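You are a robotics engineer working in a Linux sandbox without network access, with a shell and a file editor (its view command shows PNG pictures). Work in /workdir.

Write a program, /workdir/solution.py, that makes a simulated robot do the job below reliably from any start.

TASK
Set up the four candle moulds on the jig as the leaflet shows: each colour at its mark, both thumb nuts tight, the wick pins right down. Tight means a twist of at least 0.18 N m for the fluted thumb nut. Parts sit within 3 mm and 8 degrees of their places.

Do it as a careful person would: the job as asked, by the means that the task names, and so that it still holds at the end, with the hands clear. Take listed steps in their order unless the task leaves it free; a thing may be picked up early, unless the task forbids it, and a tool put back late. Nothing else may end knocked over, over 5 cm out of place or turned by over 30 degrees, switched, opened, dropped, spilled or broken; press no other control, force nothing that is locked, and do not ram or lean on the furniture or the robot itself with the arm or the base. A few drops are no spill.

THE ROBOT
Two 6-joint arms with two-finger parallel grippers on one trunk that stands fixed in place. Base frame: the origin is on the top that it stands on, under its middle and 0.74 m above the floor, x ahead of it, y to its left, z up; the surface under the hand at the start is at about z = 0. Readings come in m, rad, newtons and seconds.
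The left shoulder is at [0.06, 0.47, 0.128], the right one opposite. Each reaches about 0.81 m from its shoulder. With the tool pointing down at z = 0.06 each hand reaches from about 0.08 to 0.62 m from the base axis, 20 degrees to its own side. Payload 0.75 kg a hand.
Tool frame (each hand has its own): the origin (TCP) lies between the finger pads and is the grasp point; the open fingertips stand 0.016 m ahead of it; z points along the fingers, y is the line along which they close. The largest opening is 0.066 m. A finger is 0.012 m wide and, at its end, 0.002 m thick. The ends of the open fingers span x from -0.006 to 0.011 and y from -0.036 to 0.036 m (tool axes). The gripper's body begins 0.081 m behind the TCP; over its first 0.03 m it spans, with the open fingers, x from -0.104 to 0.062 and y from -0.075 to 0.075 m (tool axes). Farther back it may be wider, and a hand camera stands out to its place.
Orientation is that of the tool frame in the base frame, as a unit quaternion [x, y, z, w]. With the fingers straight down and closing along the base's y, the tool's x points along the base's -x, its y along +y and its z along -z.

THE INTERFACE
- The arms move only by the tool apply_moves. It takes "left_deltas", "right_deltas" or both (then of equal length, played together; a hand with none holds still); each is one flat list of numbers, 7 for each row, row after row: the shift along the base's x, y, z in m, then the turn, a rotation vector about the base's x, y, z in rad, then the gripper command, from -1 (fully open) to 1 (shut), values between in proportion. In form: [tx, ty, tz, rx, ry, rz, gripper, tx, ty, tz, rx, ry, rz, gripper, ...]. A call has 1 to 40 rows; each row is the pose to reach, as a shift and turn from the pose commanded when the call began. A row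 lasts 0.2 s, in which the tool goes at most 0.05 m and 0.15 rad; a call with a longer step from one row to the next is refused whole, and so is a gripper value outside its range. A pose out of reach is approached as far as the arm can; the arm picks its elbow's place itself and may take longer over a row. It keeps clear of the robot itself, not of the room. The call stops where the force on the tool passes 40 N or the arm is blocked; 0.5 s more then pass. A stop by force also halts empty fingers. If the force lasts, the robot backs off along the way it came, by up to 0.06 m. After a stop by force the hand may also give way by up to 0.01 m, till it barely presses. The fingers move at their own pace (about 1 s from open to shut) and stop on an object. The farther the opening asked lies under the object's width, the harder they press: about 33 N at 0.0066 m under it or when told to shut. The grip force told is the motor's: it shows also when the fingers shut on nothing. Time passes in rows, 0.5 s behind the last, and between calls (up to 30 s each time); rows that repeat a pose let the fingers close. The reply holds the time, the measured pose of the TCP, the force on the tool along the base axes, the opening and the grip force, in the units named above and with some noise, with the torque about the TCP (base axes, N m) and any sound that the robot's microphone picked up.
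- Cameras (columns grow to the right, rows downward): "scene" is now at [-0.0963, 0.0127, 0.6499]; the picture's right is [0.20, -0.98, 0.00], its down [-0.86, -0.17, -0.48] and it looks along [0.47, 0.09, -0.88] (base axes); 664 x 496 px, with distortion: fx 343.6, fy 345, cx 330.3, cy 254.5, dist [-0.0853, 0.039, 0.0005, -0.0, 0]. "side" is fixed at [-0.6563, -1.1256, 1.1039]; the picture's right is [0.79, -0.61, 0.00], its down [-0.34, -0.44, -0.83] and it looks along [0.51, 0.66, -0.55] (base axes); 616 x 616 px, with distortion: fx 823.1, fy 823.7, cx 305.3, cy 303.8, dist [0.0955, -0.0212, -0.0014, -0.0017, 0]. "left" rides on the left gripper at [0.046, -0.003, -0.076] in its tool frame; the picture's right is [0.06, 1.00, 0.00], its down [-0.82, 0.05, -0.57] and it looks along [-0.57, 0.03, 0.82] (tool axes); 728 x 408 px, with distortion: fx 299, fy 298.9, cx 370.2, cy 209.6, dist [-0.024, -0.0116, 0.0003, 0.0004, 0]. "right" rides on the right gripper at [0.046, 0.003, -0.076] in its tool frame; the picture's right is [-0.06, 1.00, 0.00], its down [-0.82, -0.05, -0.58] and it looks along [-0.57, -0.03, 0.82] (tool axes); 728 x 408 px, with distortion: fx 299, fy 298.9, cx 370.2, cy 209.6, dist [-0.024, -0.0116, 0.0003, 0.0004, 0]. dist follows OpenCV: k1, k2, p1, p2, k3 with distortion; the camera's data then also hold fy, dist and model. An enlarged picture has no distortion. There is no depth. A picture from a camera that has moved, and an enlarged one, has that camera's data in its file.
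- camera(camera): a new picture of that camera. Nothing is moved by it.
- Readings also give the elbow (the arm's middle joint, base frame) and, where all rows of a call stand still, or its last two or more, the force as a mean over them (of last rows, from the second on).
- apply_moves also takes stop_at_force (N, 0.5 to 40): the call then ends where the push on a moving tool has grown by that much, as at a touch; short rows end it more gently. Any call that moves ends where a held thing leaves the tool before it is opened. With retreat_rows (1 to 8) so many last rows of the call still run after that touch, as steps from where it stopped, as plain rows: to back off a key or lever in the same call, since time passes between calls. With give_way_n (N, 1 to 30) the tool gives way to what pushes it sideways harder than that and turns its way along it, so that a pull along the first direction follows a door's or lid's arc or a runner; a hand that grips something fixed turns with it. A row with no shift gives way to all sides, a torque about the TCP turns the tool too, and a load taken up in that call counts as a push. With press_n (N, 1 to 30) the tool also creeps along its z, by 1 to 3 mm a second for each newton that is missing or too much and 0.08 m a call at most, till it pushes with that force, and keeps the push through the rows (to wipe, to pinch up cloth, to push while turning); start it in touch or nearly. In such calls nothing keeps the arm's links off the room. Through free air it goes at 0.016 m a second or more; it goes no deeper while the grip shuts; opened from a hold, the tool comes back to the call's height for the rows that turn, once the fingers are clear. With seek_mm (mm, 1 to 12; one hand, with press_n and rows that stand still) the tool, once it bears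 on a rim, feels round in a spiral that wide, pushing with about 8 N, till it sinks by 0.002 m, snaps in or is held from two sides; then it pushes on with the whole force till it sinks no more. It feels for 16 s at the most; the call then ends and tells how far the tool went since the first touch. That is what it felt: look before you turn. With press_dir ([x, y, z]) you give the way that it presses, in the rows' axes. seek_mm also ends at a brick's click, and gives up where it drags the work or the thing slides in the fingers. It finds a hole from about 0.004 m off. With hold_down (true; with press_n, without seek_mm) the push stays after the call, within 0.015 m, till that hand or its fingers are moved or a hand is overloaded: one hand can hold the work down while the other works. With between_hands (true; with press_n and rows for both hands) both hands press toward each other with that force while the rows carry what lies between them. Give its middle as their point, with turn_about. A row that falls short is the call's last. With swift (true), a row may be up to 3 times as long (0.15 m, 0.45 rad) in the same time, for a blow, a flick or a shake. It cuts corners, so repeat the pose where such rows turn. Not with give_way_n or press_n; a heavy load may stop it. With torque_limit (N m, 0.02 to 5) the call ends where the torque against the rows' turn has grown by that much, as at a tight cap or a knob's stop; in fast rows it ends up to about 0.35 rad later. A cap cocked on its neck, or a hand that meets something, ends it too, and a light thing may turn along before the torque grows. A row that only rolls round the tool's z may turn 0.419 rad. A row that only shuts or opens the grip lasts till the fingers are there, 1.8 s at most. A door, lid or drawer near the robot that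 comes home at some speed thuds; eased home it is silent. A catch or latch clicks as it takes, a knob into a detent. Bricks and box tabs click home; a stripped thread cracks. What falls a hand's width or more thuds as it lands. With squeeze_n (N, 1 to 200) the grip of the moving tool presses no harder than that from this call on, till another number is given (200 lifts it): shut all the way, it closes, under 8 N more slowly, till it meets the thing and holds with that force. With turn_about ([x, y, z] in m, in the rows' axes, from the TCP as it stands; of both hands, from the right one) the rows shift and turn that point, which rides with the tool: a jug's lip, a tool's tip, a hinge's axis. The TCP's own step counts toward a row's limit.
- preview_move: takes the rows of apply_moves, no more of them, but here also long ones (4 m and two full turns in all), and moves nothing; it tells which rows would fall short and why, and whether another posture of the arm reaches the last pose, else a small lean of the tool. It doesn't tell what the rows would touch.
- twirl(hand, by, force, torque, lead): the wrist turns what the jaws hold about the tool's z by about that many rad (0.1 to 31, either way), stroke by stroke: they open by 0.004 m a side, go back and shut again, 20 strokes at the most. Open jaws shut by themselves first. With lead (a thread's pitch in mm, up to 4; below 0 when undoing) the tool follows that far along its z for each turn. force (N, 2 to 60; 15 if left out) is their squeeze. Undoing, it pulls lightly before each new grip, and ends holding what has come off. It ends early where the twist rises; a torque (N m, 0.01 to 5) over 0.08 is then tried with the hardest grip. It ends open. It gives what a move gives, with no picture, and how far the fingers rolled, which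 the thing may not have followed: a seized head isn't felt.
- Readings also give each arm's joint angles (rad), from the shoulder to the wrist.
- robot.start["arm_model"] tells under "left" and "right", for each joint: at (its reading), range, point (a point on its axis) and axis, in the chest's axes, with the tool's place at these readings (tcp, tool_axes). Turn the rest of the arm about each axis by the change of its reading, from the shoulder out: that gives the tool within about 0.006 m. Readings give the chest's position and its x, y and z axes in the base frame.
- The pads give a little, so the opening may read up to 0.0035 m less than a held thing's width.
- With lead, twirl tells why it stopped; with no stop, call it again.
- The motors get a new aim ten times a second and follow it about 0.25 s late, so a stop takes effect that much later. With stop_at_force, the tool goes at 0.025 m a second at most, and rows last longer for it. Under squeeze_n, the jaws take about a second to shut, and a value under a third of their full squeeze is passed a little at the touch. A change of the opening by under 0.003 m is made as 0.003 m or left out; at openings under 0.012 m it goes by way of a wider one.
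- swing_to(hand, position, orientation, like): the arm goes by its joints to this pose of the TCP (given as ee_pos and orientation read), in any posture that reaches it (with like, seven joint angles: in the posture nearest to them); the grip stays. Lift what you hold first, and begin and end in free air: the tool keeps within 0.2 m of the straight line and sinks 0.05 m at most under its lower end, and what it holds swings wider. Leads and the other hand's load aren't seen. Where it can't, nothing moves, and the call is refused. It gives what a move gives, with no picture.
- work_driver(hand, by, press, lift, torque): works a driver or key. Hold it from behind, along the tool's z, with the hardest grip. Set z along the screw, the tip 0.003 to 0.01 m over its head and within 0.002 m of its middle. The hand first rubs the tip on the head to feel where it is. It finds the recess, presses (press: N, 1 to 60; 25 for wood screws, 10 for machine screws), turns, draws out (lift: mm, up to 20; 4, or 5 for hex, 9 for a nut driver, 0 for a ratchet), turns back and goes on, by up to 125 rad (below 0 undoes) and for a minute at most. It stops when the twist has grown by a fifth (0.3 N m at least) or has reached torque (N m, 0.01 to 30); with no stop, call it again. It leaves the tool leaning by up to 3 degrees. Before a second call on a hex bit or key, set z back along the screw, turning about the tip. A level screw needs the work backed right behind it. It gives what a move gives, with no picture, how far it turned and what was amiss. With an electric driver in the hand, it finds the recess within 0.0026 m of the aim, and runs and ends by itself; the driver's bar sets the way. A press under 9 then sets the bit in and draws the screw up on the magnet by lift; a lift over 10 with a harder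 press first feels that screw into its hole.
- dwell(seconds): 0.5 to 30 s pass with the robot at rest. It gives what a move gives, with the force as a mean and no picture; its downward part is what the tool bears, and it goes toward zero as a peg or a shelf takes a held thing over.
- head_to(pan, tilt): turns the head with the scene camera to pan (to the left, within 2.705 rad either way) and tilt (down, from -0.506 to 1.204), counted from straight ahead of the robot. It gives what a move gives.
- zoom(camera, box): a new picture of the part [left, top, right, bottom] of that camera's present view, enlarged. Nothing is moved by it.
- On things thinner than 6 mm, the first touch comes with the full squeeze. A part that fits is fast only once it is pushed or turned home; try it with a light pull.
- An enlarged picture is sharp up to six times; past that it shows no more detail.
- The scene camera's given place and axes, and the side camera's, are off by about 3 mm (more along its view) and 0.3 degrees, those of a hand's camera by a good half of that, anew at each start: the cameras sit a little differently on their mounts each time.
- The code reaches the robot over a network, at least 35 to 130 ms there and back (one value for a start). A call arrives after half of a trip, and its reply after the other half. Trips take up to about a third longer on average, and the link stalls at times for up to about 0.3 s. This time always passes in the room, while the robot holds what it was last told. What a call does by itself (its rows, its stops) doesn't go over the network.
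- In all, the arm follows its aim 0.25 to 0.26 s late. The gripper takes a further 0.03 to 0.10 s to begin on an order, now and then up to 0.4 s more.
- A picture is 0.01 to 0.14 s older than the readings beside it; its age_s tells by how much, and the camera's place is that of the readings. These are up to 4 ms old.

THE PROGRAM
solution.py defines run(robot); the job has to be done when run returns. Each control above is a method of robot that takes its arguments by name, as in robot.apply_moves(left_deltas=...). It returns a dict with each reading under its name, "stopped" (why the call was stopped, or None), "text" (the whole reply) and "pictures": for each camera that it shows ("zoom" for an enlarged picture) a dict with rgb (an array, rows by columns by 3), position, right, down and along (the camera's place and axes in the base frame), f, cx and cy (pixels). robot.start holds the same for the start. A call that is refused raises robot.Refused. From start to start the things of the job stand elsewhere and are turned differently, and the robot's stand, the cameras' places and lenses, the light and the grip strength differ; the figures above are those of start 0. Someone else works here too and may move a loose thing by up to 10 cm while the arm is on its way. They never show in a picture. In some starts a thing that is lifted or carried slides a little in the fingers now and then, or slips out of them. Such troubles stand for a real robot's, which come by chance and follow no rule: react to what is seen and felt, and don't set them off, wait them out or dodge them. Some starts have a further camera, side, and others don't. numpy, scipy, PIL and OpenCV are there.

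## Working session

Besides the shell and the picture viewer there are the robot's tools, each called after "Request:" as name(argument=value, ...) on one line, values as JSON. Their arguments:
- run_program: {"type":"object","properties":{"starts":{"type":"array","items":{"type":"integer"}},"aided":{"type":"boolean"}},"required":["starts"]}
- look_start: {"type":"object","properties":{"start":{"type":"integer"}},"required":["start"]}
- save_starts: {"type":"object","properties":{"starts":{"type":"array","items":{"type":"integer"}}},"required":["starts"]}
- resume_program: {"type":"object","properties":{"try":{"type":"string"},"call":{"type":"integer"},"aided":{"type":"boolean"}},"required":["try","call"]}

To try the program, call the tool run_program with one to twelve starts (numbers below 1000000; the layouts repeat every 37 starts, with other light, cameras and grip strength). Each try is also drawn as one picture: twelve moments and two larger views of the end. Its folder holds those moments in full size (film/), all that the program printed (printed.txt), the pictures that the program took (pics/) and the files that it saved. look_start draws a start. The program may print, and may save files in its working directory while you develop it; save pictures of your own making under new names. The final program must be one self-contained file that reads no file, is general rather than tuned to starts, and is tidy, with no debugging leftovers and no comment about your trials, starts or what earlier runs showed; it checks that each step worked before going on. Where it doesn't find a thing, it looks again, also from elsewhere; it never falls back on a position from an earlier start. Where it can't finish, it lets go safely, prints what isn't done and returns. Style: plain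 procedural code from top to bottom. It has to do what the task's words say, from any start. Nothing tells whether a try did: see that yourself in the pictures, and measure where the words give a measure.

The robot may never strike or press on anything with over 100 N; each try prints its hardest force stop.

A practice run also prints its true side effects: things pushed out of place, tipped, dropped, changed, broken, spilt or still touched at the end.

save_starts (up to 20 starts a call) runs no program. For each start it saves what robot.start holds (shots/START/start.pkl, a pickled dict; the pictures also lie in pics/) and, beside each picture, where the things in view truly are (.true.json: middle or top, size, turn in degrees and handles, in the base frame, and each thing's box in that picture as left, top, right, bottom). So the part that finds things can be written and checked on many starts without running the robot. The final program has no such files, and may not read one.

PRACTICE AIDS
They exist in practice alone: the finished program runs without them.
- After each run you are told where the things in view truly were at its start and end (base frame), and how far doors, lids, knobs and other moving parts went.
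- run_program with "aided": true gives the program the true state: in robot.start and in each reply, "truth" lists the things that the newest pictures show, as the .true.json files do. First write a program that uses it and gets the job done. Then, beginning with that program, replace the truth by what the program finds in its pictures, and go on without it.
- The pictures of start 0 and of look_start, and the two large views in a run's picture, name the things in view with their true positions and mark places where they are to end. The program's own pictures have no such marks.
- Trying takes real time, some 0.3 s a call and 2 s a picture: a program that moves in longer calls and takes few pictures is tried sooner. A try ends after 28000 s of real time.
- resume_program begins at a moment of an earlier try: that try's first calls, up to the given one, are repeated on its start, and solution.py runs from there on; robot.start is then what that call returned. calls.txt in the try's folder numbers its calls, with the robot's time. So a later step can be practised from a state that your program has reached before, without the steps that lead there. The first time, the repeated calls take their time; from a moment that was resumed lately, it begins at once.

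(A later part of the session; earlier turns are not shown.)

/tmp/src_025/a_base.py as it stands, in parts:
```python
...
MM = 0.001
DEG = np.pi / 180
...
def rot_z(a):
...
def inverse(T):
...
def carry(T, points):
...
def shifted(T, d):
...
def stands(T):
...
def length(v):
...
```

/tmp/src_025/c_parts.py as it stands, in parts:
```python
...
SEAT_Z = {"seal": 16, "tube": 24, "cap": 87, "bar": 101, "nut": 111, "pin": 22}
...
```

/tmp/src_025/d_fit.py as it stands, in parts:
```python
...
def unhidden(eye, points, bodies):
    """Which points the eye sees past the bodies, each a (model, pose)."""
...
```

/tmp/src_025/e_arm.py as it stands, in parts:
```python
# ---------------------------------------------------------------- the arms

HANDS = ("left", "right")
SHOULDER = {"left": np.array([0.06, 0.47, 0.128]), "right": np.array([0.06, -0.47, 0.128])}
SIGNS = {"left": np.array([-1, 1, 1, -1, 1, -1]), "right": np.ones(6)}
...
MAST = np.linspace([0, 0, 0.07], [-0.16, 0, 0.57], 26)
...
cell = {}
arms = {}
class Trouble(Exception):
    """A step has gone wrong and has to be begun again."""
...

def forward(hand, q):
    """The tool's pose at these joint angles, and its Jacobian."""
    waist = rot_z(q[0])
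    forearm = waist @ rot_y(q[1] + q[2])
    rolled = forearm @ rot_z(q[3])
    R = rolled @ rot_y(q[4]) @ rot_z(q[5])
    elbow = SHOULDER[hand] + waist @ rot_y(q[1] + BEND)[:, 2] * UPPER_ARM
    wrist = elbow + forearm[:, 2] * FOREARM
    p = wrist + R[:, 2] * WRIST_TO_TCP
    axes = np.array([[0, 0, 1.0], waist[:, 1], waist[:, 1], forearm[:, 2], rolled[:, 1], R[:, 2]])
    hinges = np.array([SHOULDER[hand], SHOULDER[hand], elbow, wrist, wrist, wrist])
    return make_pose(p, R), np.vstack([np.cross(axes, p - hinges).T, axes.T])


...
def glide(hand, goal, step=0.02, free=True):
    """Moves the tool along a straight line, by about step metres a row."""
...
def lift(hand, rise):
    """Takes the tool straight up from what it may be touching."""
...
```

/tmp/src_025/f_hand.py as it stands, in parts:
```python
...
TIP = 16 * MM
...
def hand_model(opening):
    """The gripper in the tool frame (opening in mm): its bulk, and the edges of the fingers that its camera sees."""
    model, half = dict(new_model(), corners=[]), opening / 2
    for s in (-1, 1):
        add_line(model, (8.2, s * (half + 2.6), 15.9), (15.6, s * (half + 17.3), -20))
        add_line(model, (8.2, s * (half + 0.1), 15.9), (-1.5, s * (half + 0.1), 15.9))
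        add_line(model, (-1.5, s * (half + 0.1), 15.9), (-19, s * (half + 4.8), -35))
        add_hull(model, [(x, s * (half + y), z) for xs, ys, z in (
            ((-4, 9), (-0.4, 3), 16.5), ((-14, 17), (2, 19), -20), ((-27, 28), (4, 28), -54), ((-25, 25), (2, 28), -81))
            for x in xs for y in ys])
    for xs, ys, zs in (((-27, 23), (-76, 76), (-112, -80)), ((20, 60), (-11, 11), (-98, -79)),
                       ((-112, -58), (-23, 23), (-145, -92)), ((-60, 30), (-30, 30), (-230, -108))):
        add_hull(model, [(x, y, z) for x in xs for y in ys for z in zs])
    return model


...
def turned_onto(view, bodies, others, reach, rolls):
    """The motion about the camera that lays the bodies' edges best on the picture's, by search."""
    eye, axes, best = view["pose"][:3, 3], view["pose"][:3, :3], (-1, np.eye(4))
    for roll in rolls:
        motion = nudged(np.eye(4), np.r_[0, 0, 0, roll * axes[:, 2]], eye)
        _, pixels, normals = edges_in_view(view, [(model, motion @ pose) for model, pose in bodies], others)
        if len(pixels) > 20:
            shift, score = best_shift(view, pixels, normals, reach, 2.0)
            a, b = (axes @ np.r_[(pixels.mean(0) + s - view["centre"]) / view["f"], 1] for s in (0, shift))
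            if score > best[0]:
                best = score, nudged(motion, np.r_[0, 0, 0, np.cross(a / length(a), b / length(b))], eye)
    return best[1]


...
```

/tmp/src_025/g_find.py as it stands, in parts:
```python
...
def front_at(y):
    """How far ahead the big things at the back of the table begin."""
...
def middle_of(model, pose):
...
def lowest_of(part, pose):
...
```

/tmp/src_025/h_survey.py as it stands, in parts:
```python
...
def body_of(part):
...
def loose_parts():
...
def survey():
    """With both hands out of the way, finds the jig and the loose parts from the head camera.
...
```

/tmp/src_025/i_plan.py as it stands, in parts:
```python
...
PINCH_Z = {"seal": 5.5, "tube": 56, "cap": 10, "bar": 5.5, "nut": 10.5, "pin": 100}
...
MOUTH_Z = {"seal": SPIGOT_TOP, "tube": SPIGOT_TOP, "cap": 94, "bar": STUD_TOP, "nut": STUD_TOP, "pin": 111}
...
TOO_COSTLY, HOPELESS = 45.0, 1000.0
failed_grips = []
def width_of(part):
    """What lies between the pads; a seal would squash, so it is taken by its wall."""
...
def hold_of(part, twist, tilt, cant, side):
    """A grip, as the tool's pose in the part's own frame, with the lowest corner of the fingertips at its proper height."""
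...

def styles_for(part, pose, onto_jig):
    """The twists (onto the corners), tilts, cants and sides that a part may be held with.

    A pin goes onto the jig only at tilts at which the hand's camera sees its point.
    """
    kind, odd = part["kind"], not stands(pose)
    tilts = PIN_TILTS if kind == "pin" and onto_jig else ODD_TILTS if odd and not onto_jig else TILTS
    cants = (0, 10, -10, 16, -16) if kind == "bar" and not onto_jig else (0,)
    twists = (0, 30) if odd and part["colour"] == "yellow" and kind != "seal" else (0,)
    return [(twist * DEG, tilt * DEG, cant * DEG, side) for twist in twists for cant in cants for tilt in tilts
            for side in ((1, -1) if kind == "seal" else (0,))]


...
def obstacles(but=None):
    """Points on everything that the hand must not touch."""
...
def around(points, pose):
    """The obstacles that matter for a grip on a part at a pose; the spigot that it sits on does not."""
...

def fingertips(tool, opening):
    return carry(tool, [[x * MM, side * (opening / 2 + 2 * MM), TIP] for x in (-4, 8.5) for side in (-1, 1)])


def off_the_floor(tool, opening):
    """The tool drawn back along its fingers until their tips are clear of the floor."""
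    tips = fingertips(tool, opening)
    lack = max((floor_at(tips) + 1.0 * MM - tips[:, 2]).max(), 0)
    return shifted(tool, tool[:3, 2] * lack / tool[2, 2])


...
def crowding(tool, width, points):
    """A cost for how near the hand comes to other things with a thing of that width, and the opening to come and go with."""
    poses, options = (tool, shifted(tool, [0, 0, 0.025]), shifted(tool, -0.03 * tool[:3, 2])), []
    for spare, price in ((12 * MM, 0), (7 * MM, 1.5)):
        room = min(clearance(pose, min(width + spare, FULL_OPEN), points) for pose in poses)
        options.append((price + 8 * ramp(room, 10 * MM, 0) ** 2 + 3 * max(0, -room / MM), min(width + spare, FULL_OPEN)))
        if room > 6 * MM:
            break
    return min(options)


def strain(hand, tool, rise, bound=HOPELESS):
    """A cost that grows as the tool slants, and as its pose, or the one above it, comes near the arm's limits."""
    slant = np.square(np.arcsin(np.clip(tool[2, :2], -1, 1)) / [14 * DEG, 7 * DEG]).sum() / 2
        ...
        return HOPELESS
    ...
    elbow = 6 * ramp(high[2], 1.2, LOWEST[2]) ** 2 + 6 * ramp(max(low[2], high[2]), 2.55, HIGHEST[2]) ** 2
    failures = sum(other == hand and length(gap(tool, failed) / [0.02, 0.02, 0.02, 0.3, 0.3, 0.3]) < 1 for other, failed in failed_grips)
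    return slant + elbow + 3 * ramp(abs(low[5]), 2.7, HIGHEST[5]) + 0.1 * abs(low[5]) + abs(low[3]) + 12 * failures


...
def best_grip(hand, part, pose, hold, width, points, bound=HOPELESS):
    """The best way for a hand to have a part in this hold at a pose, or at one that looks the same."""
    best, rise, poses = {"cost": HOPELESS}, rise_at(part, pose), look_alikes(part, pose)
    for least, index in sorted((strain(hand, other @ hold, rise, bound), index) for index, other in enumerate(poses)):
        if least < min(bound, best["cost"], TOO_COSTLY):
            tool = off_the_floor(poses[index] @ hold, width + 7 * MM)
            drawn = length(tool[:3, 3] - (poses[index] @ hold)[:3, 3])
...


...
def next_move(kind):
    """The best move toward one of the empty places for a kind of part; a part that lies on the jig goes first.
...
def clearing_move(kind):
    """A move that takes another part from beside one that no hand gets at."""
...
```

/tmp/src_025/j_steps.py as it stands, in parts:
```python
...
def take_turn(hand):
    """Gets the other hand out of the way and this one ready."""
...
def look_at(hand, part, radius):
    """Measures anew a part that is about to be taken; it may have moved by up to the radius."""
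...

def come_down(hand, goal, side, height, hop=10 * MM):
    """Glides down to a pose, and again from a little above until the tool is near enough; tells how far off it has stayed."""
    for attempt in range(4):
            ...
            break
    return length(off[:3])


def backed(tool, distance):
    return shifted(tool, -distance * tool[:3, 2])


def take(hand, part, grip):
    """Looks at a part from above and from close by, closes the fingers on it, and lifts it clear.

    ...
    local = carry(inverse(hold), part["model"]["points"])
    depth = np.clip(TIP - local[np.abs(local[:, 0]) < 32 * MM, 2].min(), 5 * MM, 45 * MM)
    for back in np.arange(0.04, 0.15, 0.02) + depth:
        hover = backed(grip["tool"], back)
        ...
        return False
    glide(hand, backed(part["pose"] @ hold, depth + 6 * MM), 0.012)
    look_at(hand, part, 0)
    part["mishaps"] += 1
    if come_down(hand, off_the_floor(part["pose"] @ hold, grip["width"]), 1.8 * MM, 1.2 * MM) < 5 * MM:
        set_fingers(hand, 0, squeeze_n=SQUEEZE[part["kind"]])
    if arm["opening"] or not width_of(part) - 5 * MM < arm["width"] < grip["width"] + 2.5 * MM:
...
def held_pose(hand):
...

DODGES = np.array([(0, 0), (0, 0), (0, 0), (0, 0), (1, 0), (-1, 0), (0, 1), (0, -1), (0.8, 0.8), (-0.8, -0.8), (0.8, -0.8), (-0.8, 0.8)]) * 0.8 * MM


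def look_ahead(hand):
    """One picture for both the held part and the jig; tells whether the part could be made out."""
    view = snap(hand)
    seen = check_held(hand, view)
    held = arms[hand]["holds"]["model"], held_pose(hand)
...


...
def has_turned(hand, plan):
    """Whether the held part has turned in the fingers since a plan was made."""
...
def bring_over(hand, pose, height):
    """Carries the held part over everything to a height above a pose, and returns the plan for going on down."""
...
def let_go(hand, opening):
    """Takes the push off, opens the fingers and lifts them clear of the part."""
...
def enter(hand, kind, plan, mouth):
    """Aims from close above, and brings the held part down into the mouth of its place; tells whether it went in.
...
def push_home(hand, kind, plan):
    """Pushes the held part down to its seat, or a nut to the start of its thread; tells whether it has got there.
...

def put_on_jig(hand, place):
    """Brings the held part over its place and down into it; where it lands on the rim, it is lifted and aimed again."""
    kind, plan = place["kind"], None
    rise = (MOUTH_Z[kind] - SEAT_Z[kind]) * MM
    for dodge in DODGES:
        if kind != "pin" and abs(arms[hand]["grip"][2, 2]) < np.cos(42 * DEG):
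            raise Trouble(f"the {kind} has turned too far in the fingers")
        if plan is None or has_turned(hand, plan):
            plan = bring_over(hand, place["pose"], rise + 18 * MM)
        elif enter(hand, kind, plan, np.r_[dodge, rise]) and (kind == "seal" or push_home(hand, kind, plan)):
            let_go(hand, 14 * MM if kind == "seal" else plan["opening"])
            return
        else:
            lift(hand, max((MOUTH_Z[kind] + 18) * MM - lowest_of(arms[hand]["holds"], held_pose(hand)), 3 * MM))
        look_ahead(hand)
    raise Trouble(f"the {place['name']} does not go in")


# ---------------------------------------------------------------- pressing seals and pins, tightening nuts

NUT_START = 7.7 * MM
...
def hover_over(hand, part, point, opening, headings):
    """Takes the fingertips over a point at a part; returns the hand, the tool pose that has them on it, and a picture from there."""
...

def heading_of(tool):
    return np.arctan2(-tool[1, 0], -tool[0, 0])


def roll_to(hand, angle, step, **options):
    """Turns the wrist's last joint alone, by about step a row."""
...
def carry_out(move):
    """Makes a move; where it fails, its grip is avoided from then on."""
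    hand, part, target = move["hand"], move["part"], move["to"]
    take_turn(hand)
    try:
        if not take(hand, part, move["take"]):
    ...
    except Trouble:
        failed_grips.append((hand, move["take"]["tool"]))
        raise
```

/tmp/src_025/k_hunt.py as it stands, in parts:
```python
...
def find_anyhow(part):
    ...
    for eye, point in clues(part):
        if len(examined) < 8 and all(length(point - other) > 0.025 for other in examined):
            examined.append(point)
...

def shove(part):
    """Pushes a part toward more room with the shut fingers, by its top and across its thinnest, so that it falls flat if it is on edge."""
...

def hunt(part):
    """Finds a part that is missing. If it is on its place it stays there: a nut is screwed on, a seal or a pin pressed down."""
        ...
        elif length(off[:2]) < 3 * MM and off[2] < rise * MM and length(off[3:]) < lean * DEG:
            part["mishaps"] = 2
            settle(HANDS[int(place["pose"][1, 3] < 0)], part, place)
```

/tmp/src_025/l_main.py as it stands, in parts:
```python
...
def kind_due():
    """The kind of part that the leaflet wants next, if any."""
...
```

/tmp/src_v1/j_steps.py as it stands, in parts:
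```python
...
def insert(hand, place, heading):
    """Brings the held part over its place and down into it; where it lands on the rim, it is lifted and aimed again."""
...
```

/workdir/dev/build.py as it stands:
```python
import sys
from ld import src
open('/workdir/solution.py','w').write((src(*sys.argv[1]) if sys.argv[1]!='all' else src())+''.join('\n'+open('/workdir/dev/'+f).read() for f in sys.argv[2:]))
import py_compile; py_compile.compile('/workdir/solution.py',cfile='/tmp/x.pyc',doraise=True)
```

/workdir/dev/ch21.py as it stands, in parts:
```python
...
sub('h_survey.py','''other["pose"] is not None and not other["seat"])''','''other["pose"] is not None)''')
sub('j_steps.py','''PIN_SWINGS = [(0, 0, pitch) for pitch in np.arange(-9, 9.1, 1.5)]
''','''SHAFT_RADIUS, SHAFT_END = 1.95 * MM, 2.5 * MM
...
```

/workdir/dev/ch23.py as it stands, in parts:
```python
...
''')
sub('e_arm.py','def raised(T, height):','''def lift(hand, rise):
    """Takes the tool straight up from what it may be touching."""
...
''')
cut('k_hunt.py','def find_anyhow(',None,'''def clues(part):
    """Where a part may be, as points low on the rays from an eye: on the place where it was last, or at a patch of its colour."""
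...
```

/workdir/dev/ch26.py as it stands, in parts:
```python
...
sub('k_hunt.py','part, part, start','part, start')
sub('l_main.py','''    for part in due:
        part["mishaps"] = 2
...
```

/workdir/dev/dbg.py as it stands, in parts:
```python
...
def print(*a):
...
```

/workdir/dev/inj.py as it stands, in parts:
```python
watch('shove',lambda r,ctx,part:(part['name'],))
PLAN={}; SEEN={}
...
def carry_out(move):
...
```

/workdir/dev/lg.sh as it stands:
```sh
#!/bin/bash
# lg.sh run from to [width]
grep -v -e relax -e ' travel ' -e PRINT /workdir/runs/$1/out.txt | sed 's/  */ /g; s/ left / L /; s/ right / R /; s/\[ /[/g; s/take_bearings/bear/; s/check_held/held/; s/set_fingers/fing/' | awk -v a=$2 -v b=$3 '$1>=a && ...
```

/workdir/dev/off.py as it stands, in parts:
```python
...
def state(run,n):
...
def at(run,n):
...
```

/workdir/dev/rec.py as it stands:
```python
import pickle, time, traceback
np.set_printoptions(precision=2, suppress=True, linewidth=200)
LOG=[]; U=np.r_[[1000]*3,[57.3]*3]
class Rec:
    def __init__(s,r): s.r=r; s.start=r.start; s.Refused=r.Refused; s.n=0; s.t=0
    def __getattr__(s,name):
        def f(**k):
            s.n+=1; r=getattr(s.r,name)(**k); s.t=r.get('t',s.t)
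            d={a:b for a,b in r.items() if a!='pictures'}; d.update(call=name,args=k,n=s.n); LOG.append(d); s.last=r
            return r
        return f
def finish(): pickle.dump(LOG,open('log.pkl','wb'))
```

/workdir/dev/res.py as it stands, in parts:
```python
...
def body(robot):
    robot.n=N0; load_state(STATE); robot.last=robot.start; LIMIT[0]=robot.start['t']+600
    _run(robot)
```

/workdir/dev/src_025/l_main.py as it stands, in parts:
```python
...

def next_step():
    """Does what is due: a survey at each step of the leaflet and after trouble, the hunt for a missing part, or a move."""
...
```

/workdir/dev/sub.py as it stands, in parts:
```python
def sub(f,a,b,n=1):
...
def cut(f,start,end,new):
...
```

```bash
cd /workdir/dev; cat > ch27.py <<'E'
from sub import *
sub('f_hand.py','''((20, 60), (-11, 11), (-98, -79)),
                       ((-112, -58), (-23, 23), (-145, -92)), ((-60, 30), (-30, 30), (-230, -108))):''','''((20, 60), (-11, 11), (-98, -79)),
                       ((-112, -58), (-23, 23), (-145, -92)), ((-60, 30), (-28, 28), (-230, -84))):''')
# shallow grips
cut('i_plan.py','            tool = off_the_floor(poses[index] @ hold, width + 7 * MM)','    return best\n','''            deep = off_the_floor(poses[index] @ hold, width + 7 * MM)
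            drawn = length(deep[:3, 3] - (poses[index] @ hold)[:3, 3])
            depth = TIP - carry(inverse(deep) @ poses[index], [0, 0, PINCH_Z[part["kind"]] * MM])[2]
            least += 8 * np.clip(min(3 * MM - depth, drawn - 0.5 * MM) / MM, 0, None)
            for price, tool in [(least, deep)] + [(least + 4, backed(deep, depth - 3.5 * MM))] * int(depth > 6 * MM and not stands(pose)):
                if price < min(best["cost"], TOO_COSTLY):
                    cost, opening = crowding(tool, width, around(points, pose))
                    if price + cost < min(best["cost"], TOO_COSTLY):
                        best = {"cost": price + cost, "pose": poses[index], "tool": tool, "width": width, "opening": opening}
''')
sub('i_plan.py','''at a pose, or at one that looks the same."""''','''at a pose, or at one that looks the same.

    Where there is no room for the fingers beside a part that has fallen over, their very tips may do.
    """''')
sub('j_steps.py','''def backed(tool, distance):
    return shifted(tool, -distance * tool[:3, 2])


''','')
sub('i_plan.py','''def fingertips(tool, opening):''','''def backed(tool, distance):
    return shifted(tool, -distance * tool[:3, 2])


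def fingertips(tool, opening):''')
sub('i_plan.py','''    return shifted(tool, tool[:3, 2] * lack / tool[2, 2])''','''    return backed(tool, -lack / tool[2, 2])''')
sub('i_plan.py','''shifted(tool, -0.03 * tool[:3, 2])), []''','''backed(tool, 0.03)), []''')
# aim
cut('j_steps.py','DODGES = ','\n\n\ndef look_ahead','''AIM_AHEAD = {"cap": 0.4 * MM, "nut": -0.7 * MM}
DODGES = np.array([(0, 0), (-0.5, 0), (0, 0), (0.7, 0), (0, 0.8), (0, -0.8), (-1.2, 0), (-0.6, 0.7), (-0.6, -0.7), (1.2, 0)]) * MM''')
cut('j_steps.py','def put_on_jig','\n\n\n# ------','''def put_on_jig(hand, place):
    """Brings the held part over its place and down into it; where it lands on the rim, it is lifted and aimed a little differently.

    The aim is counted along the hand camera's view, in which a part's chamfers make it seem a little off, and across it.
    """
    kind, plan = place["kind"], None
    rise = (MOUTH_Z[kind] - SEAT_Z[kind]) * MM
    for ahead, aside in DODGES:
        if kind != "pin" and abs(arms[hand]["grip"][2, 2]) < np.cos(42 * DEG):
            raise Trouble(f"the {kind} has turned too far in the fingers")
        if plan is None or has_turned(hand, plan):
            plan = bring_over(hand, place["pose"], rise + 18 * MM)
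            look_ahead(hand)
        mouth = rot_z(heading_of(plan["tool"])) @ [AIM_AHEAD.get(kind, 0) + ahead, aside, rise]
        if not has_turned(hand, plan) and enter(hand, kind, plan, mouth) and (kind == "seal" or push_home(hand, kind, plan)):
            let_go(hand, 14 * MM if kind == "seal" else plan["opening"])
            return
        lift(hand, max((MOUTH_Z[kind] + 18) * MM - lowest_of(arms[hand]["holds"], held_pose(hand)), 3 * MM))
        look_ahead(hand)
    raise Trouble(f"the {place['name']} does not go in")''')
sub('j_steps.py','''def heading_of(tool):
    return np.arctan2(-tool[1, 0], -tool[0, 0])


''','')
sub('e_arm.py','''def forward(hand, q):''','''def heading_of(tool):
    return np.arctan2(-tool[1, 0], -tool[0, 0])


def forward(hand, q):''')
# hunts
sub('k_hunt.py','''        if len(examined) < 8 and all(''','''        if len(examined) < 8 and point[0] > MAST[-1, 0] and all(''')
cut('k_hunt.py','def shove','def hunt','''def drag(part):
    """Draws a part toward more room with the shut fingers pressed on its top, across its thinnest so that it falls flat if it is on edge."""
    shape, middle = carry(part["pose"], part["model"]["points"]), middle_of(*body_of(part))
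    things, plumb, ways = cKDTree(obstacles(but=part)[:, :2]), middle + np.outer(np.arange(60), [0, 0, MM]), []
    for way in (rot_z(angle)[:, 0] for angle in np.arange(0, 360, 5) * DEG):
        there = shape + 0.035 * way
        room = min(things.query(there[:, :2])[0].min(), (front_at(there[:, 1]) - there[:, 0]).min(), 0.03)
        ways.append((2 * room - np.ptp(shape @ way), way))
    _, way = max(ways, key=lambda option: option[0])
    top = plumb[(~unhidden(middle + [0, 0, 1], plumb, [body_of(part)])).sum()]
    hand, low, _ = hover_over(HANDS[int(middle[1] < 0)], part, top, 3 * MM, np.arange(0, 360, 30) * DEG)
    look_at(hand, part, 0)
    low = shifted(low, middle_of(*body_of(part)) - middle)
    failed_grips.append((hand, low, middle))
    part["mishaps"] = 2
    come_down(hand, shifted(low, [0, 0, 5 * MM]), 2 * MM, 3 * MM)
    low = off_the_floor(shifted(low, [0, 0, -6 * MM]), 3 * MM)
    glide(hand, low, 4 * MM, free=False)
    glide(hand, shifted(low, 0.035 * way), 4 * MM, free=False)
    lift(hand, 0.03)


''')
sub('i_plan.py','for other, failed in failed_grips)','for other, failed, _ in failed_grips)')
sub('j_steps.py','''    hand, part, target = move["hand"], move["part"], move["to"]
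    take_turn(hand)''','''    hand, part, target = move["hand"], move["part"], move["to"]
    middle = middle_of(*body_of(part))
    take_turn(hand)''')
sub('j_steps.py','''failed_grips.append((hand, move["take"]["tool"]))''','''failed_grips.append((hand, move["take"]["tool"], middle))''')
cut('l_main.py','def next_step','def run','''def is_stuck(part):
    """Whether it is time to drag a part from the table: after every two grips that have failed on it where it lies."""
    failures = sum(length(middle_of(*body_of(part)) - middle) < 0.012 for _, _, middle in failed_grips)
    return failures % 3 == 2 and lowest_of(part, part["pose"]) < 3 * MM


def next_step():
    """Does what is due: a survey at each step of the leaflet and after trouble, the hunt for a missing part, or a move."""
    kind = kind_due()
    if not places or cell["surveyed"] != [kind]:
        survey()
        cell["surveyed"] = [kind_due()]
        return
    due = [part for part in loose_parts() if part["kind"] == kind]
    lost = [part for part in due if part["pose"] is None and (part["hunts"] < 3 or all(other["pose"] is None for other in due))]
    if lost:
        hunt(min(lost, key=lambda part: part["hunts"]))
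        return
    low = [part for part in due if part["pose"] is not None and part["hunts"] and not (kind in ("tube", "pin") and stands(part["pose"]))]
    stuck = [part for part in low if is_stuck(part)]
    for plan in () if stuck else (next_move, clearing_move):
        move = plan(kind)
        if move["cost"] < 4 * TOO_COSTLY:
            carry_out(move)
            return
    for part in stuck or due:
        part["mishaps"] = 2
    if low:
        drag((stuck or low)[0])
    raise Trouble(f"no hand gets at a {kind}")


''')
E
python3 ch27.py; sed -i "s/watch('shove'/watch('drag'/" res.py inj.py; sed -i '/    part\["mishaps"\] = 2\n    come_down/d' ../src/k_hunt.py; python3 - <<'E'
import sys; sys.path.insert(0,'/workdir/dev')
from sub import *
sub('k_hunt.py','''    part["mishaps"] = 2
    come_down''','''    come_down''')
E
python3 build.py all; python3 lint.py | head; cat > w7.py <<'E'
from off import *
import off,time
run='025_start130'; 
for n in (430,482):
    state(run,n); at(run,n); t=time.time()
    m=next_move('tube'); T=m['take']['tool']; print(m['cost'],m['hand'],m['to'].get('name'),T[:3,3]*1000,-np.arcsin(T[2,0])/DEG,heading_of(T)/DEG,time.time()-t)
run='025_start117'; state(run,948); at(run,948)
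m=next_move('nut'); T=m['take']['tool']; print(m['cost'],m['hand'],m['to'].get('name'),T[:3,3]*1000,-np.arcsin(T[2,0])/DEG,heading_of(T)/DEG,time.time()-t)
E
python3 w7.py
```

```text
unused local add_model moved
unused local pixel_rates normals
unused local pixel_rates here
unused local fit_edges others
unused local fit_edges moved
unused local send grip
unused local send start
unused local along_line hand
unused local along_line roll
unused local hand_model ys
34.404671447624864 left teal tube [365.9   93.4   27.86] 57.9652648172667 -92.28861609816222 1.1577026844024658
33.6947549378436 left teal tube [366.34  92.68  28.11] 57.901072948865334 -92.87620696234472 1.7110331058502197
11.541505546628079 right right nut [493.12 -79.97  19.48] -32.0 -55.6537393578709 2.2728090286254883
```

```bash
cd /workdir/dev; cat > w7.py <<'E'
from off import *
import off,time
run='025_start130'; state(run,482); at(run,482)
part=[p for p in loose_parts() if p['name']=='teal tube'][0]
points=obstacles(but=part); R=[]
for style in styles_for(part,part['pose'],False):
    for hand in HANDS:
        g=best_grip(hand,part,part['pose'],hold_of(part,*style),width_of(part),points)
        if 'tool' in g:
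            T=g['tool']; P=around(points,part['pose']); m=hand_model(round(g['opening']/MM)); local=carry(inverse(T),P)
            G=[(local@pl[:,:3].T-pl[:,3]).max(1) for pl,_ in m['solids']]; i=int(np.argmin([x.min() for x in G]))
            R.append((g['cost'],strain(hand,T,0.025),hand,style[1]/DEG,heading_of(T)/DEG,-np.arcsin(T[2,0])/DEG,T[:3,3]*1000,i,G[i].min()*1000,P[G[i].argmin()]*1000))
for r in sorted(R,key=lambda r:r[0])[:12]: print(*[np.round(x,1) if not isinstance(x,str) else x for x in r])
E
python3 w7.py
```

```text
12.3 0.3 left 96.0 -90.9 5.9 [365.8  39.4  20.3] 0 -1.3 [339.2  50.   15.6]
12.4 0.3 left 88.0 -90.8 -2.1 [365.8  39.4  20.1] 0 -1.4 [339.2  50.   15.6]
12.4 0.5 left -96.0 89.1 -5.9 [365.8  42.4  20. ] 1 -1.3 [339.3  47.8  15.6]
12.4 0.4 left -88.0 89.2 2.1 [365.8  42.4  20.2] 1 -1.3 [339.3  47.8  15.6]
13.5 1.3 right -72.0 89.6 18.1 [365.8  42.3  20.6] 1 -1.4 [339.2  50.   15.6]
13.6 0.9 left -104.0 -90.5 -14.1 [366.1  78.4  32. ] 2 0.5 [295.8  82.7 113.8]
13.7 1.4 right 72.0 -90.4 -18.1 [365.8  39.5  19.7] 0 -1.4 [339.2  50.   15.6]
13.8 1.7 left -80.0 89.4 10.1 [365.8  42.4  20.4] 1 -1.4 [339.3  47.8  15.6]
13.9 1.8 right -80.0 89.4 10.1 [365.8  42.4  20.4] 1 -1.4 [339.3  47.8  15.6]
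13.9 1.7 right 80.0 -90.6 -10.1 [365.8  39.4  19.9] 0 -1.4 [339.2  50.   15.6]
13.9 1.7 left 80.0 -90.6 -10.1 [365.8  39.4  19.9] 0 -1.4 [339.2  50.   15.6]
15.6 3.0 left -112.0 -90.3 -22.1 [366.   76.8  31.2] 0 0.2 [339.2  78.1  15.6]
```

```bash
cd /workdir/dev; cat > ch28.py <<'E'
from sub import *
sub('j_steps.py','''tells how far off it has stayed."""''','''tells what is left, in the tool's axes."""''')
sub('j_steps.py','''    return length(off[:3])
''','''    return off[:3] @ goal[:3, :3]
''')
sub('j_steps.py','''    if come_down(hand, off_the_floor(part["pose"] @ hold, grip["width"]), 1.8 * MM, 1.2 * MM) < 5 * MM:
''','''    left = come_down(hand, off_the_floor(part["pose"] @ hold, grip["width"]), 1.8 * MM, 1.2 * MM)
    if length(left[:2]) < 5 * MM and left[2] < max(5 * MM, depth_of(part, hold) - 2.5 * MM):
''')
sub('j_steps.py','''    depth = np.clip(TIP - local[np.abs(local[:, 0]) < 32 * MM, 2].min(), 5 * MM, 45 * MM)
    for back in np.arange(0.04, 0.15, 0.02) + depth:''','''    overlap = np.clip(TIP - local[np.abs(local[:, 0]) < 32 * MM, 2].min(), 5 * MM, 45 * MM)
    for back in np.arange(0.04, 0.15, 0.02) + overlap:''')
sub('j_steps.py','''backed(part["pose"] @ hold, depth + 6 * MM)''','''backed(part["pose"] @ hold, overlap + 6 * MM)''')
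sub('i_plan.py','''            depth = TIP - carry(inverse(deep) @ poses[index], [0, 0, PINCH_Z[part["kind"]] * MM])[2]
''','''            depth = depth_of(part, inverse(poses[index]) @ deep)
''')
sub('i_plan.py','''def styles_for(''','''def depth_of(part, hold):
    """How far the fingertips reach beyond the point at which they pinch a part."""
    return TIP - carry(inverse(hold), [0, 0, PINCH_Z[part["kind"]] * MM])[2]


def styles_for(''')
E
python3 ch28.py; python3 mkstate.py 025_start129 448; echo "UNTIL='cap'" >> st.py; python3 build.py all rec.py dbg.py st.py res.py
```

```text
(no output)
```

Request:
resume_program(try="025_start129", call=448)

```text
start 129: the program ran to its end; ended at 1151 s after 308 calls; force stops 0; side effects: none; picture: runs/026_start129/film.png
truly, at the start (base frame, m): round mould seal middle [0.375, -0.177, 0.004], turned -122.0 degrees; round mould tube middle [0.452, 0.024, 0.035], turned -79.0 degrees; round centring cap middle [0.041, 0.255, 0.012], turned -172.0 degrees; wick pin middle [0.376, -0.251, 0.058], turned -90.0 degrees; square mould seal middle [0.551, -0.321, 0.004], turned 157.0 degrees; square mould tube middle [0.409, 0.142, 0.035], turned -105.0 degrees; square centring cap middle [0.126, 0.077, 0.012], turned -4.0 degrees; wick pin middle [0.376, -0.291, 0.058], turned -90.0 degrees; hexagonal mould seal middle [0.278, 0.305, 0.004], turned -61.0 degrees; hexagonal mould tube middle [0.36, 0.368, 0.035], turned 84.0 degrees; hexagonal centring cap middle [0.468, -0.274, 0.012], turned 142.0 degrees; wick pin middle [0.376, -0.331, 0.058], turned -90.0 degrees; octagonal mould seal middle [0.556, 0.293, 0.004], turned -13.0 degrees; octagonal mould tube middle [0.21, 0.43, 0.035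], turned 87.0 degrees; octagonal centring cap middle [0.127, -0.08, 0.012], turned -150.0 degrees; wick pin middle [0.376, -0.371, 0.058], turned -90.0 degrees
truly, at the end (base frame, m): round mould seal middle [0.24, 0.127, 0.02], turned -143.0 degrees; round mould tube middle [0.24, 0.128, 0.059], turned -100.0 degrees; round centring cap middle [0.041, 0.255, 0.012], turned -172.0 degrees; wick pin middle [0.376, -0.251, 0.058], turned -90.0 degrees; square mould seal middle [0.239, 0.038, 0.02], turned -90.0 degrees; square mould tube middle [0.484, -0.029, 0.019], turned 2.0 degrees; square centring cap middle [0.126, 0.077, 0.012], turned -4.0 degrees; wick pin middle [0.376, -0.291, 0.058], turned -90.0 degrees; hexagonal mould seal middle [0.24, -0.039, 0.02], turned -90.0 degrees; hexagonal mould tube middle [0.24, -0.039, 0.059], turned -150.0 degrees; hexagonal centring cap middle [0.468, -0.274, 0.012], turned 142.0 degrees; wick pin middle [0.376, -0.331, 0.058], turned -90.0 degrees; octagonal mould seal middle [0.24, -0.129, 0.02], turned -135.0 degrees; octagonal mould tube middle [0.24, -0.129, 0.059], turned 180.0 degrees; octagonal centring cap middle [0.127, -0.08, 0.012], turned -150.0 degrees; wick pin middle [0.376, -0.371, 0.058], turned -90.0 degrees
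469 Trouble: no hand gets at a tube.
516 Trouble: no hand gets at a tube.
567 Trouble: no hand gets at a tube.
611 Trouble: no hand gets at a tube.
654 Trouble: no hand gets at a tube.
720 Trouble: no hand gets at a tube.
756 Not done: teal tube, pink cap, teal cap, yellow cap, purple cap, left bar, right bar, left nut, right nut, pin
t 1151
```

```bash
cd /workdir/dev; bash lg.sh 026_start129 440 760 200 | grep -v -e bear -e look_down -e examine -e fit_any
```

```text
459 662 survey missing ['nut']
464 682 hover_over R [480.63 -33.6 56.3] tilt -24.0 head -150.0
465 682 measure R teal tube 0.94/1 arm [-0.6 -0.0 -0.8 -0.0 0.0 -0.0] part [494.9 -63.9 19.8] 97.8 89.7
466 683 glide R moved [1.81 0.9 -22.9] off [1.5 0.2 -1.3 0.0 -0.3 0.1 ] F [1.6, 1.3, 3.8] w 2.4
467 684 glide R moved [0.96 1.7 -6.0] off [2.4 1.9 3.6 0.6 -0.7 0.1] F [6.4, 9.8, 13.3] w 2.4
468 687 glide R moved [-35.66 -3.8 -1.9] off [1.6 1.1 1.6 0.4 -0.6 -0.1] F [12.5, 14.1, -2.1] w 2.4
469 688 drag teal tube
469 688 TROUBLE Trouble('no hand gets at a tube')
484 704 survey missing ['teal tube', 'nut']
505 727 hunt teal tube False [491.6 -28.03 20.3] lean 88.8 low 0.0
511 762 hover_over R [481.43 -28.0 56.3] tilt -32.0 head 180.0
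512 762 measure R teal tube 1.00/1 arm [-0.5 0.4 -1.6 0.0 0.1 -0.0] part [494.8 -63.7 19.6 ] 93.6 88.6
513 764 glide R moved [0.37 -1.2 -21.6] off [1.6 -0.5 -0.0 -0.1 -0.5 -0.1] F [1.9, 2.8, 4.8] w 4.2
514 765 glide R moved [-0.34 0.7 -8.9] off [1.3 0.2 2. -0.0 -0.3 -0.1] F [1.8, 2.8, 6.2] w 4.2
515 768 glide R moved [-34.09 -3.6 -1.4] off [2.1 -0.4 0.5 0.1 -0.6 -0.2] F [11.7, 16.7, -2.6] w 4.2
516 768 drag teal tube
516 768 TROUBLE Trouble('no hand gets at a tube')
530 782 survey missing ['teal tube', 'nut']
551 804 hunt teal tube False [485. -29.21 20.4] lean 88.8 low 0.0
556 832 hover_over R [478.22 -29.2 58.5] tilt 32.0 head -0.0
557 832 measure R teal tube 0.90/1 arm [0.0 0.1 -0.5 0. 0.0 -0.0] part [486.7 -64.5 19.7] 93.6 88.7
558 834 glide R moved [-1.2 -0.06 -22.5] off [2.2 -0.2 1.2 0.3 0.8 -0.0] F [1.9, 2.2, 5.3] w 3.6
559 835 glide R moved [-6.55 0.4 5.9] off [0.9 0.2 -1.2 -0.0 0.8 -0.0] F [12.6, 17.2, -1.8] w 3.6
560 836 glide R moved [4.11 -2.2 -8.6] off [-0.2 -2.0 -1.4 -0.2 1.0 -0.1] F [-5.4, -7.4, 2.7] w 3.6
561 837 glide R moved [-6.1 1.92 8.2] off [-1. -0.1 -1.6 -0.3 1. -0.1] F [9.4, 12.6, -4.1] w 3.6
562 838 glide R moved [6.54 -3.5 -10.8] off [0.2 -3.6 -4.0 -0.4 1.1 -0.3 ] F [-8.9, -13.0, 0.1] w 3.6
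563 839 glide R moved [-5.25 2.8 12.5] off [0.2 -0.7 0.0 -0.2 0.7 -0.0] F [11.8, 14.4, -2.6] w 3.6
564 840 glide R moved [4.23 -1.5 -11.1] off [-0.7 -2.3 -2.6 -0.4 0.9 -0.1] F [-5.1, -5.5, 1.8] w 3.6
565 841 glide R moved [0.78 3.1 -4.3] off [-0.0 0.8 4.0 0.0 0.6 0.1] F [-1.5, -1.6, 6.0] w 3.6
566 844 glide R moved [-34.69 -3.7 -3.5] off [0.1 0.1 0.4 0.2 0.7 0.2] F [10.6, 16.3, -1.1] w 3.6
567 845 drag teal tube
567 845 TROUBLE Trouble('no hand gets at a tube')
580 853 survey missing ['teal tube', 'nut']
601 874 hunt teal tube False [484.23 -28.5 20.4] lean 88.8 low 0.0
606 908 hover_over R [478.35 -31.9 58.5] tilt 32.0 head 30.0
607 908 measure R teal tube 0.99/1 arm [0.1 0.4 0.3 0.0 -0.0 0.0] part [485.5 -65.1 20.0] 93.3 89.3
608 910 glide R moved [-1.98 0.4 -24.8] off [0.4 0.9 0.6 -0. 0.4 0.0] F [3.0, 2.0, 4.8] w 2.7
609 911 glide R moved [0.68 0.6 -7.0] off [1.0 1.6 4.6 0.2 0.0 0.0] F [3.9, 3.4, 8.1] w 2.7
610 913 glide R moved [-36.11 -4.7 -5.3 ] off [-0.1 -0.0 -0.6 -0.1 0.2 0.1] F [11.2, 14.2, -2.8] w 2.7
611 914 drag teal tube
611 914 TROUBLE Trouble('no hand gets at a tube')
624 922 survey missing ['teal tube', 'nut']
645 944 hunt teal tube False [494.18 -30.1 19.8] lean 89.7 low 0.0
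649 979 hover_over L [485.37 -25.0 55.8] tilt -32.0 head 150.0
650 979 measure L teal tube 1.00/1 arm [0.2 0.1 -0.0 0. -0.0 0. ] part [491.2 4.4 19.9] -87.4 90.1
651 980 glide L moved [-0.06 0.5 -22.9] off [0.5 -0.0 -1.2 -0.0 0.0 0.1 ] F [0.8, -3.3, 3.4] w 2.1
652 982 glide L moved [0.29 -0.3 -7.1] off [0.8 -0.4 2.6 -0.2 -0.3 -0.0] F [2.9, -4.5, 8.5] w 2.1
653 984 glide L moved [-33.07 1.2 0.5] off [2.7 0.8 3.1 -0.3 -0.7 0.1] F [11.7, -15.8, -0.8] w 2.1
654 985 drag teal tube
654 985 TROUBLE Trouble('no hand gets at a tube')
669 1001 survey missing ['teal tube', 'nut']
690 1023 hunt teal tube False [470.53 -29.7 20.0] lean 89.4 low 0.0
690 1023 ===== bar -> table L 0.94 tilt -8.0 cant 0.0 head 84.9 32.0 at [366.4 3.9 0. ] to [40. 150. 0.]
694 1055 measure L bar 1.00/1 arm [0.2 -0.7 1.2 0.0 -0.0 0.0] part [365.8 3.9 0.6] 84.9 0.0
695 1056 glide L moved [-0.58 -3.2 -34.6] off [0.3 0.7 -0.3 0. 0. 0.0] F [1.9, -0.8, 4.5] w 32.1
696 1056 measure L bar 1.00/1 arm [0. -0.0 0.1 0.0 -0. 0. ] part [365.6 4.1 0.5] 84.9 0.0
697 1058 glide L moved [-0.57 -2.4 -19.1] off [0.1 0.5 -1.1 0.1 0.0 0.0] F [0.9, 0.4, 3.9] w 32.1
699 1059 fing L 0.00 w 19.5 N 29.8 moved [-0.1 -0.1 0.0 -0.0 0.0 0.0]
701 1060 held L 0.97/1 change [-0.1 0.1 0.2 -0.0 -0.2 0.1] foot [1.1 0.1 17.2] axis [8.0 -0.0 -56.7]
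704 1068 held L 0.97/1 change [0.0 -0.0 -0.1 -0.0 0.1 -0.0] foot [1.1 0.0 17.0] axis [7.9 -0.0 -56.7]
704 1068 look_ahead L bar held off [-195.41 68.4 62.4 0.1 0.1 30.1]
705 1070 bring_over 0.26 tool [41.7 146.8 17.4] tilt -8.1 head -59.8 q [-1.6 0.1 2.0 -0.0 1.0 -0.4]
706 1070 held L 0.98/1 change [-0.0 -0.0 0.0 0.1 -0.0 -0.0] foot [1.1 0.0 17.1] axis [8.0 0. -56.7]
707 1072 glide L moved [0.51 0.3 -21.1] off [-0.5 -1.3 2.9 -0.2 0.0 -0.1] F [-0.7, -1.9, 15.2] w 19.5
709 1074 fing L 32.50 w 32.4 N 0.1 moved [0.0 -0.2 0.0 -0.0 -0.0 0.0]
715 1089 hover_over R [467.14 -35.6 58.1] tilt 32.0 head 60.0
716 1089 measure R teal tube 0.95/1 arm [0.0 0.0 -0.2 0.0 -0. -0. ] part [471.6 -65.0 20.1] 92.7 90.1
717 1091 glide R moved [-1.34 2.0 -23.3] off [1.4 0.2 1.6 -0.1 -0.1 0.0] F [3.0, 2.8, 5.0] w 2.4
718 1092 glide R moved [0.41 0.9 -8.0] off [1.8 1.2 4.6 0.1 -0.3 0.2] F [2.6, 2.5, 6.9] w 2.4
719 1095 glide R moved [-35.04 -1.5 -2.3] off [1.7 -0.3 2.2 -0.2 -0.5 0.0] F [9.3, 9.4, -0.6] w 2.4
720 1096 drag teal tube
720 1096 TROUBLE Trouble('no hand gets at a tube')
733 1104 survey missing ['teal tube', 'nut']
754 1126 hunt teal tube False [480.46 -28.6 19.8] lean 89.8 low 0.0
```

```bash
cd /workdir/dev; cat > ch29.py <<'E'
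from sub import *
sub('k_hunt.py','''    come_down(hand, shifted(low, [0, 0, 5 * MM]), 2 * MM, 3 * MM)
    low = off_the_floor(shifted(low, [0, 0, -6 * MM]), 3 * MM)
''','''    low = off_the_floor(shifted(low, [0, 0, -12 * MM]), 3 * MM)
''')
cut('l_main.py','def next_step','def run','''def make_room(kind):
    """For a part that no hand gets at: finds lost parts that may lie in the way, takes a neighbour away, or drags the part itself."""
    astray = [part for part in loose_parts() if part["pose"] is None and part["last seen"] is not None and not part["hunts"]]
    if astray:
        hunt(astray[0])
        return
    move = clearing_move(kind)
    if move["cost"] < 4 * TOO_COSTLY:
        carry_out(move)
        return
    due = [part for part in loose_parts() if part["kind"] == kind]
    for part in due:
        part["mishaps"] = 2
    for part in [part for part in due if can_be_dragged(part)][:1]:
        drag(part)
    raise Trouble(f"no hand gets at a {kind}")


def next_step():
    """Does what is due: a survey at each step of the leaflet and after trouble, the hunt for a missing part, or a move."""
    kind = kind_due()
    if not places or cell["surveyed"] != [kind]:
        survey()
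        cell["surveyed"] = [kind_due()]
        return
    due = [part for part in loose_parts() if part["kind"] == kind]
    lost = [part for part in due if part["pose"] is None and (part["hunts"] < 3 or all(other["pose"] is None for other in due))]
    if lost:
        hunt(min(lost, key=lambda part: part["hunts"]))
        return
    for part in due:
        if can_be_dragged(part) and is_stuck(part):
            drag(part)
            raise Trouble(f"the {part['name']} lay too awkwardly to be gripped")
    move = next_move(kind)
    if move["cost"] < 4 * TOO_COSTLY:
        carry_out(move)
    else:
        make_room(kind)


''')
cut('l_main.py','def is_stuck','def make_room','')
sub('k_hunt.py','''def drag(part):''','''def can_be_dragged(part):
    """Whether the hunt has found a part, and it is not a tall one that would fall over."""
    return part["pose"] is not None and part["hunts"] > 0 and not (part["kind"] in ("tube", "pin") and stands(part["pose"]))


def is_stuck(part):
    """Whether a part on the table has had two more grips fail on it where it lies."""
    failures = sum(length(middle_of(*body_of(part)) - middle) < 0.012 for _, _, middle in failed_grips)
    return failures % 3 == 2 and lowest_of(part, part["pose"]) < 3 * MM


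def drag(part):''')
sub('k_hunt.py','''    failed_grips.append((hand, low, middle))
''','')
sub('k_hunt.py','''    top = plumb[''','''    part["mishaps"] = 2
    failed_grips.append((None, None, middle))
    top = plumb[''')
E
python3 ch29.py; python3 mkstate.py 025_start129 448; echo "UNTIL='cap'" >> st.py; sed -i "s/\['t'\]+600/['t']+420/" res.py; python3 build.py all rec.py dbg.py st.py res.py
```

```text
(no output)
```

Request:
resume_program(try="025_start129", call=448)

```text
start 129: the program ran to its end; ended at 878 s after 147 calls; force stops 0; side effects: none; picture: runs/027_start129/film.png
truly, at the start (base frame, m): round mould seal middle [0.375, -0.177, 0.004], turned -122.0 degrees; round mould tube middle [0.452, 0.024, 0.035], turned -79.0 degrees; round centring cap middle [0.041, 0.255, 0.012], turned -172.0 degrees; wick pin middle [0.376, -0.251, 0.058], turned -90.0 degrees; square mould seal middle [0.551, -0.321, 0.004], turned 157.0 degrees; square mould tube middle [0.409, 0.142, 0.035], turned -105.0 degrees; square centring cap middle [0.126, 0.077, 0.012], turned -4.0 degrees; wick pin middle [0.376, -0.291, 0.058], turned -90.0 degrees; hexagonal mould seal middle [0.278, 0.305, 0.004], turned -61.0 degrees; hexagonal mould tube middle [0.36, 0.368, 0.035], turned 84.0 degrees; hexagonal centring cap middle [0.468, -0.274, 0.012], turned 142.0 degrees; wick pin middle [0.376, -0.331, 0.058], turned -90.0 degrees; octagonal mould seal middle [0.556, 0.293, 0.004], turned -13.0 degrees; octagonal mould tube middle [0.21, 0.43, 0.035], turned 87.0 degrees; octagonal centring cap middle [0.127, -0.08, 0.012], turned -150.0 degrees; wick pin middle [0.376, -0.371, 0.058], turned -90.0 degrees
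truly, at the end (base frame, m): round mould seal middle [0.24, 0.127, 0.02], turned -143.0 degrees; round mould tube middle [0.24, 0.128, 0.059], turned -100.0 degrees; round centring cap middle [0.041, 0.255, 0.012], turned -172.0 degrees; wick pin middle [0.376, -0.251, 0.058], turned -90.0 degrees; square mould seal middle [0.239, 0.038, 0.02], turned -90.0 degrees; square mould tube middle [0.24, 0.038, 0.059], turned 180.0 degrees; square centring cap middle [0.126, 0.077, 0.012], turned -4.0 degrees; wick pin middle [0.376, -0.291, 0.058], turned -90.0 degrees; hexagonal mould seal middle [0.24, -0.039, 0.02], turned -90.0 degrees; hexagonal mould tube middle [0.24, -0.039, 0.059], turned -150.0 degrees; hexagonal centring cap middle [0.468, -0.274, 0.012], turned 142.0 degrees; wick pin middle [0.376, -0.331, 0.058], turned -90.0 degrees; octagonal mould seal middle [0.24, -0.129, 0.02], turned -135.0 degrees; octagonal mould tube middle [0.24, -0.129, 0.059], turned 180.0 degrees; octagonal centring cap middle [0.127, -0.08, 0.012], turned -150.0 degrees; wick pin middle [0.376, -0.371, 0.058], turned -90.0 degrees
517 Trouble: no hand gets at a tube.
595 Not done: pink cap, teal cap, yellow cap, purple cap, left bar, right bar, left nut, right nut, pink pin, teal
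t 876
```

```bash
cd /workdir/dev; bash lg.sh 027_start129 440 760 200 | grep -v -e bear -e look_down -e examine -e fit_any -e held
```

```text
459 662 survey missing ['nut']
480 686 hunt nut False [453.26 -33.1 7.9 ] lean 0.0 low -0.2
480 686 ===== nut -> table R 3.54 tilt -16.0 cant 0.0 head -174.6 40.8 at [453.2 -33.1 0. ] to [100. 0. 0.]
486 711 measure R nut 0.69/1 arm [-0.0 -0.3 1.2 -0.0 -0.0 0.0] part [454.3 -33.3 0.3] 96.4 0.0
487 712 glide R moved [10.48 1.0 -33.8] off [2.1 -0.2 0.2 0.3 -0.3 -0. ] F [-11.4, -13.2, 0.8] w 41.1
488 712 measure R nut 0.77/1 arm [0.0 0.0 0.3 0.0 -0.0 0. ] part [454.2 -33.5 0.2 ] 95.8 0.0
489 714 glide R moved [6.01 0.1 -20.7] off [2.8 -0.4 -0.4 0.0 -0.4 -0.1] F [-11.2, -13.9, 1.3] w 41.1
490 714 glide R moved [-3.5 0.87 10.0] off [2.0 0.6 0.0 0.1 -0.3 0.1] F [12.5, 16.6, -3.0] w 41.1
491 715 glide R moved [0.08 -1.1 -11.5] off [-0.5 -0.7 -1.8 -0.1 0.2 0.0] F [-13.0, -16.3, 1.6] w 40.8
492 716 glide R moved [-1.07 -0.9 10.8] off [1.1 -1.3 -0.6 -0.2 0.0 -0.1] F [0.0, -1.3, -6.3] w 41.1
493 717 glide R moved [2.21 0.4 -10.0] off [0.5 -1.2 -1.1 -0.2 0.0 -0.1] F [-9.8, -12.4, 1.4] w 41.1
495 719 fing R 0.00 w 28.2 N 29.8 moved [2.0 0.0 1.0 0.1 -0.2 -0.0]
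503 736 bring_over 2.00 tool [101.6 -1.9 19.5 ] tilt -22.9 head -59.3 q [1.3 0.3 1.7 0.4 0.7 2.1 ]
505 738 glide R moved [-0.2 -0.47 -23.0] off [0.7 0.6 0.8 0.5 0.6 0.3] F [1.6, 1.6, 9.6] w 28.2
507 740 fing R 41.20 w 41.1 N 0.0 moved [0.8 0.6 0.9 0.4 0.6 0.2]
513 757 hover_over R [480.63 -33.6 56.3] tilt -24.0 head -150.0
514 757 measure R teal tube 0.94/1 arm [-0.6 -0.0 -0.9 -0.0 0.0 0. ] part [494.9 -63.7 19.8] 97.7 89.7
515 760 glide R moved [2.99 3.3 -30.9] off [2.0 2.4 9.7 0.9 -0.9 0.0] F [-0.2, 0.9, 10.9] w 2.4
516 763 glide R moved [-33.06 -3.4 0.0] off [3.8 2. 9.7 1.1 -1.0 -0.0] F [11.5, 12.3, 1.5] w 2.4
517 764 drag teal tube
517 764 TROUBLE Trouble('no hand gets at a tube')
532 780 survey missing ['teal tube']
553 803 hunt teal tube False [461.71 -29.6 20.3] lean 88.9 low 0.0
553 803 ===== teal tube -> teal tube L 48.01 tilt 56.9 cant -0.0 head -84.6 50.6 at [464.9 -64.4 19.6] to [235.8 37.4 24. ]
556 834 measure L teal tube 0.91/1 arm [0.3 -0.5 2.3 -0.1 -0.0 0.1] part [465.0 -65.7 20.7] -174.2 89.8
557 838 glide L moved [9.63 -112.5 -77.5] off [0.0 0.7 -2.2 0.4 -0.0 0.0] F [-8.0, 7.6, 4.7] w 50.7
558 838 measure L teal tube 0.83/1 arm [-0.0 -0.0 0.0 0.0 -0.0 0. ] part [465.5 -66.3 20.4] -174.1 90.4
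559 840 glide L moved [3.68 -34.1 -22.0] off [0.1 0.8 -2.1 0.2 0.1 -0. ] F [-8.5, 8.9, 4.3] w 50.7
560 840 glide L moved [-0.65 7.2 3.3] off [0.3 -0.4 -4.0 0.3 0.1 -0.0] F [10.1, -10.2, -6.7] w 50.7
561 841 glide L moved [0.76 -8.2 -1.9] off [0.2 -0.1 -0.7 -0.0 0.2 0.3] F [-8.4, 8.7, 4.1] w 50.7
563 843 fing L 0.00 w 37.8 N 16.8 moved [0.5 -0.5 0.8 -0.1 -0.2 -0.0]
570 859 bring_over 3.24 tool [235.8 39.7 82.2] tilt -31.8 head 90.3 q [-1.1 0.1 1.8 -0.2 0.6 -2.4]
572 860 glide L moved [0.08 0.2 -8.2] off [-0.6 -0. -0.2 0.0 -0.0 -0.1] F [-0.2, -1.4, 4.1] w 37.8
574 861 glide L moved [0.53 0.4 -5.8] off [-0.2 0.4 -0.6 0.1 0.0 -0.6] F [0.4, 0.6, 3.0] w 37.8
575 862 glide L moved [-0.03 -0.5 -12.2] off [-0.3 -0.0 -0.4 0.1 0.2 -0.3] F [0.9, 0.0, 4.3] w 37.8
575 862 enter True
576 863 glide L moved [-0.05 -0.6 -1.4] off [-0.3 -0.7 5.1 -0.3 0.2 -0.1] F [0.5, 2.3, 14.8] w 37.8
577 863 push_home True
579 865 fing L 50.80 w 50.7 N 0.0 moved [-0.3 -0.3 0.4 -0.1 0.1 -0.0]
581 866 measure L teal tube 0.88/1 arm [0.0 0.0 0.0 -0. -0. 0. ] part [235.7 37.4 23.7] -0.0 0.2
581 866 sits True
595 876 survey missing []
```

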